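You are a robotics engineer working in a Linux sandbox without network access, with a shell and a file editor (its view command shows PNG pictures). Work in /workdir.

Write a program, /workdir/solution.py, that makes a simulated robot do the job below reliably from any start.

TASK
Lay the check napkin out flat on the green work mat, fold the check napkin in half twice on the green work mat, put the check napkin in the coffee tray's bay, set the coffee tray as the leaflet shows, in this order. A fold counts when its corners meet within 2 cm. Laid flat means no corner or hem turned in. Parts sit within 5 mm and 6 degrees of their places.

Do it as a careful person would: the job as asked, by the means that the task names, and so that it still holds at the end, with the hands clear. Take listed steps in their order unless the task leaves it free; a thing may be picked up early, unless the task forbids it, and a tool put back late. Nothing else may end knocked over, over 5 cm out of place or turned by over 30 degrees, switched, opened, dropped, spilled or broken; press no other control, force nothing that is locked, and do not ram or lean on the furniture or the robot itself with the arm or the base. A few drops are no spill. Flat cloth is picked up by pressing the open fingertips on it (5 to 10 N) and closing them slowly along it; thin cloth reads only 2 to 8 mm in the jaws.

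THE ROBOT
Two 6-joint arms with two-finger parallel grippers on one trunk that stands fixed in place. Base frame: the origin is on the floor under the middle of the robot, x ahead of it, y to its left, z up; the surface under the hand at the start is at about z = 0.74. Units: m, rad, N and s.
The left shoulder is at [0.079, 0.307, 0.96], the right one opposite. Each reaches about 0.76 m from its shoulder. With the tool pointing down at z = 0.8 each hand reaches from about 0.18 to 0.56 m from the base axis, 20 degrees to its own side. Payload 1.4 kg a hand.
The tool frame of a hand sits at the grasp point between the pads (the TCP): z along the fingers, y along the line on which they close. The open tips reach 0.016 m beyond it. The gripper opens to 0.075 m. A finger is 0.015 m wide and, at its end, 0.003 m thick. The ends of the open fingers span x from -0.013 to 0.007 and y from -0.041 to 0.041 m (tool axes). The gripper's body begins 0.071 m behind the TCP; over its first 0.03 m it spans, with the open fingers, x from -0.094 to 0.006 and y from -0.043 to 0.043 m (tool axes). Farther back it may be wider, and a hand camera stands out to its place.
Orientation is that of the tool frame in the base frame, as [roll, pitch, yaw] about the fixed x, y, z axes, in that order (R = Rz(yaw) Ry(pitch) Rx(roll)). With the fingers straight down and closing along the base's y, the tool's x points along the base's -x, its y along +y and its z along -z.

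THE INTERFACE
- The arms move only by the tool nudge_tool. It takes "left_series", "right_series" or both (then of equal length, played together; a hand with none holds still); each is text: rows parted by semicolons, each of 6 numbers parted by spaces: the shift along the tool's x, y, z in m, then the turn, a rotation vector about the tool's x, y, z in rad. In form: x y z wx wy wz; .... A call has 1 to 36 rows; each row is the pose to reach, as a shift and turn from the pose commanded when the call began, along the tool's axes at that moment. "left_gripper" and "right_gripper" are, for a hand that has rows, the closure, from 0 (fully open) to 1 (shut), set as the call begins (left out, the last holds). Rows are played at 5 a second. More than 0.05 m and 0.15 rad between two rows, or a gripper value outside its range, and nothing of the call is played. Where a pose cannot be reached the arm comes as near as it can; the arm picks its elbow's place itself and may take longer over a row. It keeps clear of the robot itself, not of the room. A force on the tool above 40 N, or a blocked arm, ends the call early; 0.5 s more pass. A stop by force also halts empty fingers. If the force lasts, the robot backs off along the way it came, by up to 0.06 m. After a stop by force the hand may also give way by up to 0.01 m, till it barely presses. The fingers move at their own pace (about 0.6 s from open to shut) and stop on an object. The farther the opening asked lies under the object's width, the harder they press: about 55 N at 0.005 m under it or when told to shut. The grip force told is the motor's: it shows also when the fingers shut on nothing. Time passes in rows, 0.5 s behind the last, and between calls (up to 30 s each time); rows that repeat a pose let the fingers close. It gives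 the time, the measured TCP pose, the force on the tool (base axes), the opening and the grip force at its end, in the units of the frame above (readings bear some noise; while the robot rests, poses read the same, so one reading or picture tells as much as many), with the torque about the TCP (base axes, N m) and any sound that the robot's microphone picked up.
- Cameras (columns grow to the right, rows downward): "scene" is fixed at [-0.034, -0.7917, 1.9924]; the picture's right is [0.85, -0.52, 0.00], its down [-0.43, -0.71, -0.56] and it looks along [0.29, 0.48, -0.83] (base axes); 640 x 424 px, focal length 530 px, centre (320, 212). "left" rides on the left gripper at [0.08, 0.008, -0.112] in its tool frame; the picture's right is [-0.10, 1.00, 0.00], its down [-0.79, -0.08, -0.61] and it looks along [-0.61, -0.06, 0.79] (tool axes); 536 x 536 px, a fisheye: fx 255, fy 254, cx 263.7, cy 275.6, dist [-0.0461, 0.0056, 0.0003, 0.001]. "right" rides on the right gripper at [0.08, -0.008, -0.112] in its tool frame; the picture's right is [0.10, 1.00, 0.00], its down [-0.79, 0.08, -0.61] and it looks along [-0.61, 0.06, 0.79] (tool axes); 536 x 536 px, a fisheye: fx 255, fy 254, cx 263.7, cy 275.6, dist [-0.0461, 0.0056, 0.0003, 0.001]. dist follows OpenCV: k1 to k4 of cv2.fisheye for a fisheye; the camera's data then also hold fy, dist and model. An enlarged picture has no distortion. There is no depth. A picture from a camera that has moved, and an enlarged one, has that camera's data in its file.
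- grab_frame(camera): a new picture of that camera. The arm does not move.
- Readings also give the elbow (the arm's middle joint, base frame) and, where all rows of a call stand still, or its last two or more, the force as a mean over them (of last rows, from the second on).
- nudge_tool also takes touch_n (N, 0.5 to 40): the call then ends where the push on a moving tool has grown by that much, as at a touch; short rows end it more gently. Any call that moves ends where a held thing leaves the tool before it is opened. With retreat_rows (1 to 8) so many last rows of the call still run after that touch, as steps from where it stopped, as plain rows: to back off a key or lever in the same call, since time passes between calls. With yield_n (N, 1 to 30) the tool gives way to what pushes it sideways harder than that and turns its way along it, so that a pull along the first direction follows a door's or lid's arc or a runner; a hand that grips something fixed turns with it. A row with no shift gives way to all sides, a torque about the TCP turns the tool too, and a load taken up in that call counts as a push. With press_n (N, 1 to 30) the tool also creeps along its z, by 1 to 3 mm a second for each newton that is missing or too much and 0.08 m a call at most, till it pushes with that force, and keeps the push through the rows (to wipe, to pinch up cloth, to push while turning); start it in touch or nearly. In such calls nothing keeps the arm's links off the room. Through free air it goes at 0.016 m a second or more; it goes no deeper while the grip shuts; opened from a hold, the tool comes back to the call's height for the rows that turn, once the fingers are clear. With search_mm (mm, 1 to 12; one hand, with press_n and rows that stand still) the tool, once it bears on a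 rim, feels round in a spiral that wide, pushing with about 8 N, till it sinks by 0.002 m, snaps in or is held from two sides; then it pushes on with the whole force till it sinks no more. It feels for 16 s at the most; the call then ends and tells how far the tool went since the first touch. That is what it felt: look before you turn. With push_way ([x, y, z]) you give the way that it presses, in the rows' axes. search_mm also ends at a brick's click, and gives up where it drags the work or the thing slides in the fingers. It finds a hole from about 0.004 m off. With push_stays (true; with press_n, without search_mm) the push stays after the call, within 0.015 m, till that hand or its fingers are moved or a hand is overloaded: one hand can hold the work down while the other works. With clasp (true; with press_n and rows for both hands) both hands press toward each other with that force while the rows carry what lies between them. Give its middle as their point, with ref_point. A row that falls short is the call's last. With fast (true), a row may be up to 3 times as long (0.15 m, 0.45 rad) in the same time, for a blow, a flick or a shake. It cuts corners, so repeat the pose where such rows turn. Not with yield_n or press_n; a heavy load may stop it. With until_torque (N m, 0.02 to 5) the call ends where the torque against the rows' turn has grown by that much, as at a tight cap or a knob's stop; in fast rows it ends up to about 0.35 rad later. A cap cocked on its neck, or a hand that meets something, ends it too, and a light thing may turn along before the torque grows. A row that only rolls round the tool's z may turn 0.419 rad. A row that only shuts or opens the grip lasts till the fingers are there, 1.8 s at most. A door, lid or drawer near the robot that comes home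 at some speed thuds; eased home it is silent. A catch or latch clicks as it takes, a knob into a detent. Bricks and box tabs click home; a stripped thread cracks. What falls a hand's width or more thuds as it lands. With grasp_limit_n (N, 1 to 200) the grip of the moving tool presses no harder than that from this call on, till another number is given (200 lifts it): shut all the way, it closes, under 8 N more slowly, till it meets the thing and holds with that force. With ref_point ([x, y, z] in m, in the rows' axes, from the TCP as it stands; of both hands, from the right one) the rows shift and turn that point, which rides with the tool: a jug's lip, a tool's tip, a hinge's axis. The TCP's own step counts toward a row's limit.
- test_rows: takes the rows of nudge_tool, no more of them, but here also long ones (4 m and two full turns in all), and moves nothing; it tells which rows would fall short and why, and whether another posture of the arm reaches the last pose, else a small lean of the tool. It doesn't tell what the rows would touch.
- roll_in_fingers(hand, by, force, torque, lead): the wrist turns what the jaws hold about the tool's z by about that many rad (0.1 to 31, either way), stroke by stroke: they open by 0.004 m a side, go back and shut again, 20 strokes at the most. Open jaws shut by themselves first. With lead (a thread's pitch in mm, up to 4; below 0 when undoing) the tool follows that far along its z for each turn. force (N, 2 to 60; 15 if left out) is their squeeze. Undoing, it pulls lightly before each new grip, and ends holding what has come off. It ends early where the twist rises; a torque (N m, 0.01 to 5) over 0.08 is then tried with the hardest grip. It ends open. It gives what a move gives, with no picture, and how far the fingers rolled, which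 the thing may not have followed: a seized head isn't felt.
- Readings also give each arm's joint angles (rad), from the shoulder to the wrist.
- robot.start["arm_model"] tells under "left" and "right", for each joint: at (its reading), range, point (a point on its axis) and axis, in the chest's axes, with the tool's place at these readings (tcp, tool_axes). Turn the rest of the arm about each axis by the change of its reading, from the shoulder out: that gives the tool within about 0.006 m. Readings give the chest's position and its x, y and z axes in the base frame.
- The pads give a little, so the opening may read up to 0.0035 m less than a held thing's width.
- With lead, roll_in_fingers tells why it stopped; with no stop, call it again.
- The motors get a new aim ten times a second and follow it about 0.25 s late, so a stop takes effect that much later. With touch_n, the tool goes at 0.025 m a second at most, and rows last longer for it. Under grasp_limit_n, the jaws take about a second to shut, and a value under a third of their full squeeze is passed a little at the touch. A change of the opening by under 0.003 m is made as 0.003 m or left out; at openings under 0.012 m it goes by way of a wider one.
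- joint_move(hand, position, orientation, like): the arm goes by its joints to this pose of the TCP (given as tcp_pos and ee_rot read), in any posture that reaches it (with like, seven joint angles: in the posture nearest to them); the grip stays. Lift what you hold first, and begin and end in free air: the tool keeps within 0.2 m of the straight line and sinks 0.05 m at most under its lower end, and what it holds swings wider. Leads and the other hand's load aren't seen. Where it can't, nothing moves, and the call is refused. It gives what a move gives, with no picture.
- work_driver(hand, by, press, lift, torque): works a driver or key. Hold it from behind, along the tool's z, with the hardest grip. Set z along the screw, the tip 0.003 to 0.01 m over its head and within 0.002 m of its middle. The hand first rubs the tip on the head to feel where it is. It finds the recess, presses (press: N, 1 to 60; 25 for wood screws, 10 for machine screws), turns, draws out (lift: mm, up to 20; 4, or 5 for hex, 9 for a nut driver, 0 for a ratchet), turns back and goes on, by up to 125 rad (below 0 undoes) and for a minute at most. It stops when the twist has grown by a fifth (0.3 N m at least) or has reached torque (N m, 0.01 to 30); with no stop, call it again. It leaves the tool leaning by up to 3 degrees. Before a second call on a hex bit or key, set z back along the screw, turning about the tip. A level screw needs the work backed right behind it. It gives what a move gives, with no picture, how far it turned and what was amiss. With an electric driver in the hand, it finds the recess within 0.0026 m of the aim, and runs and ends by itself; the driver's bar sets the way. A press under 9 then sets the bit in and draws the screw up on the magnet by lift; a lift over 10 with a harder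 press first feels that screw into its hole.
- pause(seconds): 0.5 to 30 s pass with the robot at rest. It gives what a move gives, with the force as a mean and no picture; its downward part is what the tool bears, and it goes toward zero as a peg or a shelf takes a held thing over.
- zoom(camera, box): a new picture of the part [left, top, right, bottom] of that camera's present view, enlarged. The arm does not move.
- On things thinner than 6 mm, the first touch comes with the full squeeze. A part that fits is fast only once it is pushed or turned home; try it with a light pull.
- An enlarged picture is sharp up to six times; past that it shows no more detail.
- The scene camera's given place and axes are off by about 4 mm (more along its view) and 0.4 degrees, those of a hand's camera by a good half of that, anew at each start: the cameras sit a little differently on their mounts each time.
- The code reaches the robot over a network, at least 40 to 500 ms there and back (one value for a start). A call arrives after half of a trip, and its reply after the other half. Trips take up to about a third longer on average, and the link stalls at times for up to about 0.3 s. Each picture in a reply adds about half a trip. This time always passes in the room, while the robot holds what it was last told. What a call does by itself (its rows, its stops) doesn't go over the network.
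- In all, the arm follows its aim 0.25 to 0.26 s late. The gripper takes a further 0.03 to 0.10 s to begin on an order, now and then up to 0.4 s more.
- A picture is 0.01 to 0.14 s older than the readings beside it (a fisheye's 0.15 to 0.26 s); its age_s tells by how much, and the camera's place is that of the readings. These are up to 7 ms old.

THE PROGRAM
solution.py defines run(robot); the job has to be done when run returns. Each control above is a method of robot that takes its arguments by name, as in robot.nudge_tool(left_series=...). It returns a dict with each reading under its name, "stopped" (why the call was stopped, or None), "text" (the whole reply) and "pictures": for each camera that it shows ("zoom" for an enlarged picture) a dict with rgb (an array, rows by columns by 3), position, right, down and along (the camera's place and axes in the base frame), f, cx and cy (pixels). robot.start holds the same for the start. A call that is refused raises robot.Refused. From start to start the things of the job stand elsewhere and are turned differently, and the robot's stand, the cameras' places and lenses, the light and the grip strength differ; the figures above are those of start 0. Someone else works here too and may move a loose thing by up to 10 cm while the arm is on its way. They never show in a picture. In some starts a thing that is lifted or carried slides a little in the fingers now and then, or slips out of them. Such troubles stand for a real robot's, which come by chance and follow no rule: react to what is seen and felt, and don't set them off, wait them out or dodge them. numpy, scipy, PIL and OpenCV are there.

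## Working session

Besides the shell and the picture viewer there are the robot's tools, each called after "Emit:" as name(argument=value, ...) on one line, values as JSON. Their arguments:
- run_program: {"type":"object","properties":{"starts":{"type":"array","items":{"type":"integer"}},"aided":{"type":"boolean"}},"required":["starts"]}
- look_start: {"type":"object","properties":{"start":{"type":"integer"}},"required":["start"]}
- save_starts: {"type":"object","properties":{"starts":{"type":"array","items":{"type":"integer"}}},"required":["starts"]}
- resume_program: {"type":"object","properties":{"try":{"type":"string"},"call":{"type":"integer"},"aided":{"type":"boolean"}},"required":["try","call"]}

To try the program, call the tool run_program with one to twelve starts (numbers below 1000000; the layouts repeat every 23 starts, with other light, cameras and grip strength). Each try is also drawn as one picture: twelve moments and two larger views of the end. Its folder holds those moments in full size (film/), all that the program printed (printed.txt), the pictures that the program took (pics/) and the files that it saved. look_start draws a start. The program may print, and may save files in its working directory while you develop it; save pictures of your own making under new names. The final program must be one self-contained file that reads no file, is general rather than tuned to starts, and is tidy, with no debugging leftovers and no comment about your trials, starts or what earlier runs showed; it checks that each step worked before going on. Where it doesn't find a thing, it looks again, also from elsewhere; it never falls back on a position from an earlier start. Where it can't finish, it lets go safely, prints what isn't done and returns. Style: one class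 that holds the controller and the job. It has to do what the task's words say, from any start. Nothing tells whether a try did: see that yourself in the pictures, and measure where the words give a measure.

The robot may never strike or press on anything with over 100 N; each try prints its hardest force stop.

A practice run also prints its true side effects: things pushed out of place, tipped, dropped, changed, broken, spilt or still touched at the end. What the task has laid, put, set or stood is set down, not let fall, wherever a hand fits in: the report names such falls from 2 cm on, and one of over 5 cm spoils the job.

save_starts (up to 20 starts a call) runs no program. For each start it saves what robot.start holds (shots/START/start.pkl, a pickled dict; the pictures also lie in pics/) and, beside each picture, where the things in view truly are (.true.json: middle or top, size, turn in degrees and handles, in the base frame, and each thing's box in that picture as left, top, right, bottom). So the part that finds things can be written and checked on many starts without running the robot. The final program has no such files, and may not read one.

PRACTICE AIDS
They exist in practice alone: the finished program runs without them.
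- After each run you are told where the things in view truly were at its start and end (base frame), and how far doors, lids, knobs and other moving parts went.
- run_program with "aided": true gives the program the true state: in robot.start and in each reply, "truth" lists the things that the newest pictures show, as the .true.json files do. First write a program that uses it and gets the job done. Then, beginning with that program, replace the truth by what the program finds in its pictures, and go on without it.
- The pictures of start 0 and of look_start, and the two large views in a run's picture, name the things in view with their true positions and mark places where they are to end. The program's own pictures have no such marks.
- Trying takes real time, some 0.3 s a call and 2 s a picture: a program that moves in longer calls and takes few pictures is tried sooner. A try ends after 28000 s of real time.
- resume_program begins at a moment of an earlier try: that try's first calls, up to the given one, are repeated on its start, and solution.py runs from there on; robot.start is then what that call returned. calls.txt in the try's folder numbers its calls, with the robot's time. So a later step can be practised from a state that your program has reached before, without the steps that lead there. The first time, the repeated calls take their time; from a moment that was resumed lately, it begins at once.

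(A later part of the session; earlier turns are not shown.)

```bash
cd /workdir; cat src/k_motion.py; cat e_cloth.py; cat ex.py; cat src/dev.py
```

```text
class Trouble(Exception):
    """A step did not work."""


class CoffeeJob:
    """Controls the two arms and does the job."""

    def __init__(self, robot):
        self.robot = robot
        self.reply = robot.start
        self.arms = {hand: self.make_arm(hand) for hand in HANDS}
        self.mounts = {hand: self.mount(hand, robot.start["pictures"][hand]) for hand in HANDS}
        self.goal = {}
        self.sightings = []     # of the cork insert; the calibration rests on them
        self.trays = []         # each pose in which the coffee tray was seen, the present one last
        self.tray_moved = True
        self.mat_edge = None
        self.crockery = None
        self.tried = []         # where the napkin couldn't be taken hold of
        self.last_step = []
        self.done = 0           # how many of the leaflet's steps
        for hand in HANDS:
            self.take_reading_as_goal(hand)

    # ------------------------------------------------------------ moving

    def make_arm(self, hand):
        model, chest = self.reply["arm_model"][hand], np.array(self.reply["chest position"])
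        limits = np.array(model["range"])[JOINTS]
        arm = {"at": np.array(model["at"])[JOINTS], "axis": unit(np.array(model["axis"])[JOINTS]),
               "point": np.array(model["point"])[JOINTS] + chest, "tcp": model["tcp"] + chest,
               "axes": Rotation.from_matrix(np.transpose(model["tool_axes"])).as_matrix(),
               "low": limits[:, 0] + [0.1, 0.1, 0.45, 0.1, 0.1, 0.06],
               "high": limits[:, 1] - [0.1, 0.1, 0.1, 0.07, 0.1, 0.06], "error": np.zeros(12)}
        return {**arm, "home": inverse(arm, [0.35, 0.3 * SIDE[hand], 0.9], pointing(0))[0]}

    def shoulder(self, hand):
        return self.arms[hand]["point"][0, :2]

    def reading(self, hand):
        """Joint angles, TCP and tool axes as the motors tell them."""
        return (np.array(self.reply[f"{hand}_joint angles"])[JOINTS],
                np.array(self.reply[f"{hand}_tcp_pos"]),
                Rotation.from_euler("xyz", self.reply[f"{hand}_ee_rot"]).as_matrix())

    def corrected(self, hand, reading, error):
        joints, tcp, axes = reading
        model_tcp, model_axes = forward(self.arms[hand], joints[None])[:2]
        tip, true_axes, _ = true_pose(self.arms[hand], joints[None], error)
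        return tip[0] + tcp - model_tcp[0], true_axes[0] @ model_axes[0].T @ axes

    def pose(self, hand):
        return self.corrected(hand, self.reading(hand), self.arms[hand]["error"])

    def width(self, hand):
        return self.reply[f"{hand}_grip_width"]

    def take_reading_as_goal(self, hand):
        joints, tcp, axes = self.reading(hand)
        self.arms[hand].update(joints=joints, sent=joints, aim=(tcp, axes), lag=np.zeros(6), pressing=False)
        self.goal[hand] = self.pose(hand)

    def move(self, paths, pace=0.045, hold=0, opening=None, push=None, **options):
        """Lead hands through poses, in step with each other. Paths maps a hand to one pose or to
        a list; opening maps a hand to its jaws' width; push to a force with which it presses
        on arriving, or all the way if it presses already."""
        paths = {h: path if isinstance(path, list) else [path] for h, path in paths.items()}
        rows = {hand: [self.goal[hand]] for hand in paths}
        for targets in zip(*paths.values()):
            legs = [(rows[hand][-1], target) for hand, target in zip(paths, targets)]
            turns = [rotation_vector(start[1].T @ end[1]) for start, end in legs]
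            count = int(np.ceil(max(1, *(length(end[0] - start[0]) / pace for start, end in legs),
                                    *(length(turn) / 0.13 for turn in turns))))
            for hand, (start, end), turn in zip(paths, legs, turns):
                rows[hand] += [(start[0] + share * (end[0] - start[0]), start[1] @ rotation(share * turn))
                               for share in np.arange(1, count + 1) / count]
        plans = {hand: leaning_inverse(self.arms[hand], *map(np.array, zip(*rows[hand][1:])))
                 for hand in paths}
        if not all(reached.all() for _, reached in plans.values()):
            raise Trouble("a pose is out of reach")
        series = {}
        for hand, (joints, _) in plans.items():
            arm, series[hand] = self.arms[hand], []
            for row in joints:
                arm["lag"] = np.clip(arm["lag"] + row - arm["joints"], -FRICTION_LAG, FRICTION_LAG)
                arm["joints"] = row
                series[hand].append(row + arm["lag"])
            if push and hand in push:
                bends = true_pose(arm, joints, arm["error"])[2][..., :3] @ push[hand] / STIFFNESS
                if arm["pressing"]:
                    series[hand] = list(series[hand] + bends)
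                else:
                    series[hand] += [series[hand][-1] + share * bends[-1] for share in (0.5, 1.0)]
            arm["pressing"] = bool(push) and hand in push
            self.goal[hand] = rows[hand][-1]
        count = max(map(len, series.values())) + hold
        self.play({hand: joints + joints[-1:] * (count - len(joints))
                   for hand, joints in series.items()}, opening, **options)

    def play(self, series, opening=None, slips=False, **options):
        """Send rows of joint angles as tool poses, within the limits of a row and of a call."""
        knots = {h: np.array([self.arms[h]["sent"], *rows]) for h, rows in series.items()}
        needs = []
        for hand, joints in knots.items():
            tcp, axes = forward(self.arms[hand], joints)[:2]
            needs += [length(np.diff(tcp, axis=0)) / 0.047,
                      length(rotation_vector(axes[:-1].transpose(0, 2, 1) @ axes[1:])) / 0.142]
        counts = np.maximum(np.ceil(np.max(needs, 0)), 1).astype(int)
        fine = {hand: np.vstack([np.linspace(a, b, n + 1)[1:] for a, b, n in zip(q, q[1:], counts)])
                for hand, q in knots.items()}
        for hand, width in (opening or {}).items():
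            options[f"{hand}_gripper"] = float(np.clip(1 - width / JAW, 0, 1))
        for first in range(0, counts.sum(), 36):
            for hand, joints in fine.items():
                arm, joints = self.arms[hand], joints[first:first + 36]
                tcp, axes = forward(arm, joints)[:2]
                start, frame = arm["aim"]
                rows = np.c_[(tcp - start) @ frame, rotation_vector(frame.T @ axes)]
                options[f"{hand}_series"] = ";".join(" ".join(f"{v:.6f}" for v in row) for row in rows)
                arm.update(sent=joints[-1], aim=(tcp[-1], axes[-1]))
            self.reply = self.robot.nudge_tool(**options)
            if self.reply["stopped"] or (counts.sum() > 1 and any("out of reach" in key for key in self.reply)):
                for hand in series:
                    self.take_reading_as_goal(hand)
                if slips and "left the tool" in (self.reply["stopped"] or ""):
                    self.pr("SLIP")
                    return self.play({hand: [joints[-1]] for hand, joints in fine.items()})
                raise Trouble(self.reply["stopped"] or "an arm fell short")

    def jaws(self, opening, rows=1, **options):
        self.play({hand: [self.arms[hand]["sent"]] * rows for hand in opening}, opening, **options)

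    def settle(self, hands, within=0.002, tries=3):
        """Work against the joints' friction till the fingertips stand over their goals."""
        for _ in range(tries):
            series = {}
            for hand in hands:
                arm, (tip, axes) = self.arms[hand], self.pose(hand)
                want, want_axes, jacobian = (x[0] for x in true_pose(arm, arm["joints"][None], arm["error"]))
                if length((want - tip) * [1, 1, 0.4]) > within:
                    miss = np.linalg.solve(jacobian.T, np.r_[want - tip, rotation_vector(want_axes @ axes.T)])
                    trail = (arm["sent"] - arm["joints"] + miss) * np.sign(miss)
                    lag = np.sign(miss) * np.clip(trail, 0.7 * FRICTION_LAG, 3 * FRICTION_LAG)
                    arm["lag"] = np.where(np.abs(miss) > 0.002, lag, arm["sent"] - arm["joints"])
                    series[hand] = [arm["joints"] + arm["lag"]]
            if not series:
                return
            self.play(series)

    def raised(self, hand, z=CLEAR):
        tip, axes = self.goal[hand]
        return at_height(tip, max(tip[2], z)), axes

    def travel(self, targets, height=CLEAR, **options):
        """Go up, across and down to poses."""
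        self.move({hand: [self.raised(hand, height), (at_height(tip, max(tip[2], height)), axes), (tip, axes)]
                   for hand, (tip, axes) in targets.items()}, **options)

    def parked(self, hand):
        return at_height(self.shoulder(hand) + 0.24 * way(35 * SIDE[hand]), 0.97), pointing(20 * SIDE[hand], 10)

    def stance(self, hand, place, headings, heights=(TABLE, CLEAR), lean_cost=0.7, most_lean=45):
        """The cheapest (heading, lean) in which the hand reaches a place at these heights, or None.
        Headings holds (heading, cost) pairs."""
        bearing = heading_of(place[:2] - self.shoulder(hand))
        options = sorted((cost + lean_cost * lean + 0.1 * abs(wrap(heading - bearing)), wrap(heading), lean)
                         for heading, cost in headings if abs(wrap(heading - bearing)) < 108
                         for lean in range(0, most_lean + 1, 5))
        if not options:
            return None
        axes = np.array([pointing(heading, lean) for _, heading, lean in options])
        good = (place[0] + axes[:, 0] @ BULK[:, :3].T - BULK[:, 3]).min(1) > TRUNK
        axes = axes @ rotation([0, 0.09, 0])        # pressing bends the wrist
        for z in heights:
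            good &= inverse(self.arms[hand], np.tile(at_height(place, z), (len(axes), 1)), axes)[1]
        return options[good.argmax()][1:] if good.any() else None

    def room(self, poses, spare=0.0):
        """How far the arms in these poses stay from the crockery and, less a spare, from each other."""
        balls = []
        for hand, (tip, axes) in poses.items():
            joints = leaning_inverse(self.arms[hand], tip[None], axes[None])[0]
            tip, axes, _ = true_pose(self.arms[hand], joints, self.arms[hand]["error"])
            elbow, wrist = forward(self.arms[hand], joints)[2][0, 2:4]
            balls.append(np.r_[np.c_[tip + BULK[:, :3] @ axes[0].T, BULK[:, 3]],
                               np.c_[np.linspace(elbow, wrist, 6), np.full(6, 0.045)]])
        every = np.vstack(balls)
        beyond = np.c_[np.abs(unplaced(self.crockery, every)) - CROCKERY_HALF + 0.02, every[:, 2] - TABLE - 0.082]
        gaps = [length(np.maximum(beyond, 0)) - every[:, 3]]
        gaps += [length(a[:, None, :3] - b[:, :3]) - a[:, None, 3] - b[:, 3] - spare for a, b in permutations(balls, 2)]
        return min(gap.min() for gap in gaps)

    def attempt(self, action, *arguments, **options):
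        """Whether an action goes through."""
        try:
            action(*arguments, **options)
        except (Trouble, self.robot.Refused) as trouble:
            self.pr("ATTEMPT", trouble)
            return False
        return True

    def withdraw(self):
        """Take the hands to their parking poses. A call that ended early has left the motors'
        aim unknown, so each is given its pose outright."""
        for hand in HANDS + HANDS[:1]:
            self.attempt(self.travel, {hand: self.parked(hand)})
        for hand, arm in self.arms.items():
            tcp, axes = arm["aim"]
            self.attempt(lambda: setattr(self, "reply", self.robot.joint_move(
                hand=hand, position=list(tcp), orientation=list(Rotation.from_matrix(axes).as_euler("xyz")),
                like=list(np.insert(arm["sent"], 2, 0)))))
            self.pr("SYNC", hand, self.reply["text"][:150].replace("\n", " "), 1000 * (self.pose(hand)[0] - self.goal[hand][0]))

    # ------------------------------------------------------------ looking

    def look(self, camera):
        """A new view, taken at rest; a hand camera's place is corrected by the calibration."""
        for _ in range(4):
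            picture = self.robot.grab_frame(camera=camera)["pictures"][camera]
            view = {**picture, "camera": camera,
                    "axes": np.array([picture[axis] for axis in ("right", "down", "along")])}
            if camera == "scene":
                return view
            view.update(reading=self.reading(camera), opening=self.width(camera), mount=self.mount(camera, picture))
            if length(view["mount"][0] - self.mounts[camera][0]) < 0.001:
                break
            self.reply = self.robot.pause(seconds=0.5)
        return self.calibrated(view)

    def mount(self, hand, picture):
        """Where a hand's camera sits, from the fingertips and in the tool's axes."""
        _, tcp, axes = self.reading(hand)
        return ((picture["position"] - tcp) @ axes - [0, 0, TIP],
                np.array([picture[axis] for axis in ("right", "down", "along")]) @ axes)

    def calibrated(self, view):
        hand = view["camera"]
        if hand == "scene":
            return view
        error = self.arms[hand]["error"]
        tip, axes = self.corrected(hand, view["reading"], error)
        return {**view, "hand": (tip, axes), "position": tip + axes @ (view["mount"][0] + error[9:]),
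                "axes": view["mount"][1] @ axes.T}

    def viewpoint(self, hand, place, z=1.03, back=0.10, turn=0.0):
        """A pose from which the hand's camera sees a place clear of the fingers."""
        offset = place[:2] - self.shoulder(hand)
        reach = np.clip(length(offset) - back, 0.2, 0.42)
        lean = 20 + 60 * max(0, length(offset) - back - reach)
        return (at_height(self.shoulder(hand) + reach * unit(offset), z),
                pointing(heading_of(offset) + turn, min(lean, 45)))

    @property
    def tray(self):
        return self.trays[-1]

    def cork_middle(self):
        return placed(self.tray, [np.mean(CORK_SPAN[:2]), 0])

    def rough_trays(self, view, guess, known):
        """Poses from which to fit the coffee tray: where it is thought to be, then where its cork
        is found. Each comes with the view to use and the share of the outline that must fit."""
        if guess is None:
            area = (0.65, -0.2), (0.2, 0.35), np.arange(-48, 49, 4)
        else:
            area = placed(guess, [np.mean(CORK_SPAN[:2]), 0]), (0.13, 0.13), guess[2] + np.arange(-32, 33, 4)
            if known:
                yield guess, view, 0.7
        trials = [view] if known else [shifted(view, np.r_[np.radians(tilt) * view["axes"][0], 0, 0, 0],
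                                               view["hand"][0]) for tilt in (-8, -4, 0, 4, 8)]
        (score, tray), trial = max(((search_cork(t, *area), t) for t in trials), key=lambda found: found[0][0])
        if score > 0.25:
            yield tray, trial, 0.35 if score > 0.65 else 0.55
< truncated lines 275-309 >
...ate(self):
        """Fit both arms' errors and the coffee tray's poses to the sightings."""
        def misses(state):
            errors, out = dict(zip(HANDS, state[:24].reshape(2, 12))), []
            for arm, error in zip(self.arms.values(), errors.values()):
                at_home = np.diff(forward(arm, arm["home"] + [0 * error[:6], error[:6]])[0], axis=0)[0]
                out.append((error + np.r_[np.zeros(6), at_home, 0, 0, 0]) / ARM_SPREAD)
            for seen in self.sightings:
                tray, camera = state[24:].reshape(-1, 3)[seen["tray"]], seen["camera"]
                place, axes = seen["reading"][-2:]
                if camera != "scene":
                    place, axes = self.corrected(camera, seen["reading"], errors[camera])
                    place = place + axes @ errors[camera][9:]
                turn = about_z(tray[2])
                out.append(seen["weight"] @ np.r_[rotation_vector(turn @ seen["axes"] @ axes.T),
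                                                  turn @ seen["place"] + at_height(tray, 0.0) - place])
            return np.concatenate(out)

        start = np.concatenate([self.arms[hand]["error"] for hand in HANDS] + self.trays)
        scale = np.r_[ARM_SPREAD, ARM_SPREAD, [0.01, 0.01, 2] * len(self.trays)]
        state = least_squares(misses, start, loss="soft_l1", f_scale=2, x_scale=scale, max_nfev=6).x
        self.trays = list(state[24:].reshape(-1, 3))
        for hand, error in zip(HANDS, state[:24].reshape(2, 12)):
            self.arms[hand]["error"] = error

    def survey(self):
        """Find the coffee tray, the mat and the crockery tray, and calibrate both hands."""
        self.travel({hand: self.parked(hand) for hand in HANDS}, opening=dict.fromkeys(HANDS, JAW))
        views = [self.look("scene")]
        self.sight_tray(views[0])
        for hand, other in (("right", "left"), ("left", "right")):
            for attempt, (z, back, turn) in enumerate(((1.03, 0.14, 15), (0.98, 0.06, -15), (1.06, 0.18, 0),
                                                       (0.98, 0.02, 0), (1.06, 0.24, -25))):
                place = self.cork_middle() if self.trays else np.array([0.65, -0.4 + 0.1 * attempt])
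                self.travel({hand: self.viewpoint(hand, place, z, back, turn), other: self.parked(other)}, hold=1)
                views.append(self.look(hand))
                self.sight_tray(views[-1])
                if sum(seen["camera"] == hand for seen in self.sightings) == 2:
                    break
            else:
                raise Trouble(f"the {hand} hand's camera doesn't find the coffee tray")
        for place in ((0.42, 0.25), (0.42, 0.45), (0.5, 0.1)):
            self.travel({"left": self.viewpoint("left", np.array(place))}, hold=1)
            views.append(self.look("left"))
            self.mat_edge, self.crockery, score = survey_mat([self.calibrated(view) for view in views], self.tray)
            self.pr('MAT',self.mat_edge,self.crockery,score)
            if score > 0.5:
                return
        raise Trouble("the crockery tray isn't found")

    # ------------------------------------------------------------ sliding the coffee tray

    def find_tray(self, hand, guess=None):
        for z, back, turn in ((0.96, 0.12, 0), (1.04, 0.16, 20), (1.04, 0.08, -20)):
            cork = placed(self.tray if guess is None else guess, [np.mean(CORK_SPAN[:2]), 0])
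            self.travel({hand: self.viewpoint(hand, cork, z, back, turn)}, hold=1)
            if self.sight_tray(self.look(hand), guess) or self.sight_tray(self.look("scene"), guess):
                return
        raise Trouble("the coffee tray isn't found")

    def rim_grip(self, poses):
        """A place on the bay's rim and the tool's axes, both in the tray's frame, by which the
        right hand can lead the tray through these poses."""
        grips = [((x, side * RIM[1]), 0) for x in (-0.06, -0.11, -0.16) for side in (-1, 1)]
        grips.insert(0 if abs(poses[0][2] - poses[-1][2]) > 45 else len(grips), ((-RIM[0], 0.0), -90))
        for lean in (0, 10, 20, 30):
            for place, turn in grips:
                tips = [at_height(placed(pose, place), z) for pose in poses for z in (TABLE + 0.008, CLEAR)]
                axes = [pointing(pose[2] + turn, lean) for pose in poses for _ in range(2)]
                if min(tip[0] for tip in tips) > 0.2 and inverse(self.arms["right"], tips, axes)[1].all():
                    return np.array(place), pointing(turn, lean)
        raise Trouble("the coffee tray's rim is out of reach")

    def route_to(self, target):
        """Poses of the coffee tray on a way that keeps it clear of what stands farther back. It
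        makes a quarter turn on the right, about the end of its bay."""
        if abs(target[2] - self.tray[2]) > 45:
            stops = [[max(target, self.tray, key=lambda pose: pose[2])[0], -0.31, 90]]
        else:
            nearer = min(self.tray[0], target[0])
            stops = [[nearer, *self.tray[1:]], [nearer, *target[1:]]]
        ends = [np.r_[placed(np.array(pose), [-RIM[0], 0]), pose[2]] for pose in (self.tray, *stops, target)]
        steps = np.vstack([np.linspace(a, b, 7)[1:] for a, b in zip(ends, ends[1:])
                           if length((b - a) * [1, 1, 0.002]) > 0.005])
        return [np.r_[placed(end, [RIM[0], 0]), end[2]] for end in steps]

    def slide_tray(self, target, within=0.02):
        """Slide the coffee tray over the table by its rim to a pose."""
        hand = "right"
        for _ in range(5):
            if length(self.tray[:2] - target[:2]) < within and abs(self.tray[2] - target[2]) < 8:
                return
            route = self.route_to(target)
            place, axes = self.rim_grip([self.tray] + route)

            def on_rim(pose, z=TABLE + 0.0095):
                return at_height(placed(pose, place), z), about_z(pose[2]) @ axes

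            self.travel({hand: on_rim(self.tray, TABLE + 0.07), "left": self.parked("left")},
                        opening={hand: 0.028}, hold=1)
            planned = self.tray
            if not self.sight_tray(self.look(hand)):
                self.find_tray(hand)
                self.travel({hand: on_rim(self.tray, TABLE + 0.07)})
            if length(self.tray[:2] - planned[:2]) > 0.02:
                continue
            self.move({hand: [on_rim(self.tray, TABLE + 0.04), on_rim(self.tray)]}, pace=0.02)
            self.settle([hand], within=0.003, tries=2)
            self.jaws({hand: 0}, grasp_limit_n=200)
            if 0.003 < self.width(hand) < 0.012:
                self.move({hand: [on_rim(pose) for pose in route]}, pace=0.025)
                guess = target
            else:
                guess = self.tray
            self.jaws({hand: 0.022})
            self.tray_moved = True
            self.find_tray(hand, guess)
        raise Trouble("the coffee tray doesn't go where it should")
def baylook(j,tag):
    n=j.napkin_in_bay(); j.lay4(tag)
    if n:
        f=j.folds_in(n); j.pr('L bay folds',f,(1000*(unplaced(j.tray,quadrangle(n)[0])-[BAY,0])).round().astype(int).tolist())
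        im=cv2.resize(np.ascontiguousarray(n['rgb'][::-1,::-1,::-1]).astype(np.uint8),None,fx=2,fy=2); cv2.imwrite('top%03d.png'%j.nv,im)
def run(robot):
    j=Dev(robot); j.P={'steps':10}
    def f():
        j.survey(); j.clear_the_mat(); j.do_napkin(); baylook(j,'bay'); j.save('bay')
        j.slide_tray(j.beside); baylook(j,'beside')
    guarded(j,f)
def begin(robot):
    j=Dev(robot); j.survey(); j.clear_the_mat(); return j
def guarded(j,f):
    try: f()
    except Exception as e:
        import traceback; j.pr('END',traceback.format_exc()[-900:])

import pickle, time
np.set_printoptions(precision=4,suppress=True,linewidth=170)
A=np.array
class Tap:
    def __init__(s,robot,job): s.r=robot; s.job=job; s.start=robot.start; s.Refused=getattr(robot,'Refused',Exception); s.n=0
    def __getattr__(s,name):
        def f(**k):
            r=getattr(s.r,name)(**k); s.n+=1
            if r.get('truth') is not None: s.job.truth=r['truth']
            return r
        return f
class Dev(CoffeeJob):
    def __init__(s,robot):
        s.logf=open('log.txt','w'); s.t0=time.time(); s.truth=robot.start.get('truth'); s.nv=0
        CoffeeJob.__init__(s,Tap(robot,s))
    def pr(s,*a): print(*a,file=s.logf,flush=True)
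    def play(s,series,opening=None,**o):
        import sys
        f=sys._getframe(1); names=[]
        while f and len(names)<3:
            if f.f_code.co_name not in('move','travel','<lambda>'): names.append(f.f_code.co_name)
            f=f.f_back
        try: CoffeeJob.play(s,series,opening,**o)
        except Trouble as e:
            s.pr('TROUBLE',e,[(k,v) for k,v in s.reply.items() if 'out of reach' in k]); raise
        finally:
            for h in series:
                p,R=s.pose(h)
                s.pr(' ','<'.join(names[:2]),'c%d'%s.robot.n,'t',s.reply['clock'],int(time.time()-s.t0),h[0],p.round(3),'err',((p-s.goal[h][0])*1000).round(0),'F',s.reply[h+'_contact_force'],'w',s.width(h),s.reply[h+'_grip_force'])
    def look(s,camera):
        v=CoffeeJob.look(s,camera); s.nv+=1
        import sys
        d={k:x for k,x in v.items() if k!='rgb'}; d['truth']=s.truth; d['by']=sys._getframe(1).f_code.co_name; d['png']=cv2.imencode('.png',v['rgb'])[1]; d['widths']={h:s.width(h) for h in HANDS}; d['poses']={h:s.pose(h) for h in HANDS}
        pickle.dump(d,open('view%03d.pkl'%s.nv,'wb')); s.pr('  view',s.nv,camera,d['by'])
        return v
    def sight_tray(s,view,guess=None):
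        t=time.process_time(); r=CoffeeJob.sight_tray(s,view,guess)
        s.pr('SIGHT',view['camera'],s.tray.round(4) if r else None,len(s.trays),[np.r_[np.degrees(s.arms[h]['error'][:6]),1000*s.arms[h]['error'][6:]].round(1).tolist() for h in HANDS],'cpu %.1f'%(time.process_time()-t)); return r
    def thing(s,n):
        t=s.truth['things'] if isinstance(s.truth,dict) else s.truth
        return [x for x in t if x['name']==n][0]
    def nap(s,tag=''):
        n=[x for x in (s.truth['things'] if isinstance(s.truth,dict) else s.truth or []) if x['name']=='check napkin']
        if not n: return np.zeros((0,3))
        n=n[0]; s.pr('NAP',tag,n['own_corners'],n['lies_open'],n['top_z']); return np.array(n['own_corners'])

    def save(s,tag):
        d={k:v for k,v in s.__dict__.items() if k not in('robot','logf','reply','t0')}; d['calls']=s.robot.n
        pickle.dump(d,open('state_%s.pkl'%tag,'wb')); s.pr('SAVED',tag,'call',s.robot.n,'clock',s.reply['clock'])
    def top(s,hand,place,tag='',z=1.04,back=0.12,turn=0):
        s.travel({hand:s.viewpoint(hand,A(place),z,back,turn)},hold=1); v=s.look(hand)
        im=from_above(v,grid(place,0.27,0.001),TABLE+0.002)[::-1,::-1,::-1].astype(np.uint8).copy()
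        C=s.nap(tag)
        for i,c in enumerate(C): cv2.putText(im,str(i),(int(270-(c[1]-place[1])*1000)-4,int(270-(c[0]-place[0])*1000)+4),0,0.45,(255,0,0),1)
        cv2.imwrite('top%03d_%s.png'%(s.nv,tag),im); return C
    P={}
    def snap(s,tag):
        for h in s.P.get('snap',()):
            im=s.robot.grab_frame(camera=h)['pictures'][h]['rgb']; s.ns=getattr(s,'ns',0)+1
            cv2.imwrite('snap%03d_%s_%s.png'%(s.ns,h[0],tag),im[110:340,130:400,::-1])
    def find_napkin(s):
        n=CoffeeJob.find_napkin(s); C=s.nap('look')
        im=cv2.resize(np.ascontiguousarray(n['rgb'][::-1,::-1,::-1]).astype(np.uint8),None,fx=1.5,fy=1.5); top=n['places'][-1,-1]
        px=lambda p:tuple(int(x) for x in np.rint(((top-A(p)[:2])[::-1]/CELL+.5)*1.5-.5))
        for i,c in enumerate(C): cv2.putText(im,str(i),px(c+A([-.005,.005,0])),0,0.45,(255,0,0),1)
        s.im=im; s.top_=top; s.imname='top%03d.png'%s.nv; cv2.imwrite(s.imname,im); s.save('v%d'%s.nv); return n
    def pinch(s,napkin,grips,*a,**k):
        px=lambda p:tuple(int(x) for x in np.rint(((s.top_-A(p)[:2])[::-1]/CELL+.5)*1.5-.5))
        for p,h,*l in grips.values():
            for sg in(1,-1): cv2.line(s.im,px(p+sg*.02*way(h+90)-.006*way(h)),px(p+sg*.02*way(h+90)+.01*way(h)),(0,0,0),2)
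        cv2.imwrite(s.imname,s.im); return CoffeeJob.pinch(s,napkin,grips,*a,**k)
def resumed(robot,path):
    s=Dev.__new__(Dev); s.__dict__.update(pickle.load(open(path,'rb'))); s.logf=open('log.txt','w'); s.t0=time.time()
    s.robot=Tap(robot,s); s.robot.n=s.calls; s.reply=robot.start; s.__dict__.setdefault('tried',[]); s.__dict__.setdefault('last_step',[])
    for arm in s.arms.values(): arm.setdefault('pressing',False)
    if 'home' not in s.arms['left']:
        for h,arm in s.arms.items(): arm['error']=np.zeros(12); arm['home']=inverse(arm,[0.35,0.3*SIDE[h],0.9],pointing(0))[0]
        s.calibrate(); s.calibrate(); s.mounts={h:(A([0.0804,0.0079*SIDE[h],-0.128]),None) for h in HANDS}
    return s
def variant():
    import glob
    return max(int(f.split('/')[-1][:3]) for f in glob.glob('/workdir/runs/*'))
def lay4(j,tag):
    n=[x for x in (j.truth['things'] if isinstance(j.truth,dict) else j.truth or []) if x['name']=='check napkin']
    if not n: return
    C=A(n[0]['own_corners']); D=length(C[:,None]-C)[np.triu_indices(4,1)]
    j.pr('L',tag,'open',n[0]['lies_open'],'y',(1000*(C[:,1]-C[1,1])).round().astype(int).tolist(),'x',(1000*(C[:,0]-C[1,0])).round().astype(int).tolist(),'z',(1000*(C[:,2]-TABLE)).round().astype(int).tolist(),'D',np.sort(1000*D).round().astype(int).tolist(),'top %d'%(1000*(n[0]['top_z']-TABLE)),'hz %d'%(1000*(j.pose('right')[0][2]-TABLE)),'t',j.reply['clock'])
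Dev.lay4=lay4
def truth_parts(t):
    t=t['things'] if isinstance(t,dict) else t
    return [(x['name'].split()[-1],A([*x['centre'][:2],x['foot_top_z'][0]]),x) for x in t if x['name'].split()[-1] in PARTS]
def note(j,tag,kind,miss):
    out=''
    if j.truth:
        try:
            if tag.startswith('close'):
                p=min([p for kk,p,x in truth_parts(j.truth) if kk==kind],key=lambda p:length(p-miss)); miss=miss-p
            else:
                k=j.thing('coffee tray'); T=A([*k['centre'][:2],k['yaw']+90]); seat=seat_of(T,*SETTING[j.done-(tag=='set')])
                p,x=min([(p,x) for kk,p,x in truth_parts(j.truth) if kk==kind],key=lambda r:length(r[0]-seat)); out='true %s tilt %s'%((1000*(p-seat)).round(0),x['tilt'])
        except Exception as e: out=repr(e)
    j.pr('N',tag,kind,(1000*miss).round(1),out,'F',j.reply['left_contact_force'],'w',j.width('left'))
Dev.note=note
def found(j,r):
    T=truth_parts(j.truth) if j.truth else []
    j.pr('FOUND',*['%s %.2f/%d'%(k[:3],s,min(999,1000*min([length(q[:2]-p[:2]) for kk,q,_ in T if kk==k]+[9]))) for s,k,p in r])
Dev.found=found
def snap_set(j,kind):
    if j.truth: j.look('left'); j.note('set',kind,np.zeros(3))
Dev.snap_set=snap_set
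def layout(j):
    import json
    c=A(j.thing('crockery tray')['centre'][:2])
    def at(s):
        t=json.load(open(f'/workdir/shots/{s}/pics/000_scene.true.json'))['things']
        return A([x for x in t if x['name']=='crockery tray'][0]['centre'][:2])
    return min(range(23),key=lambda s:length(at(s)-c))
```

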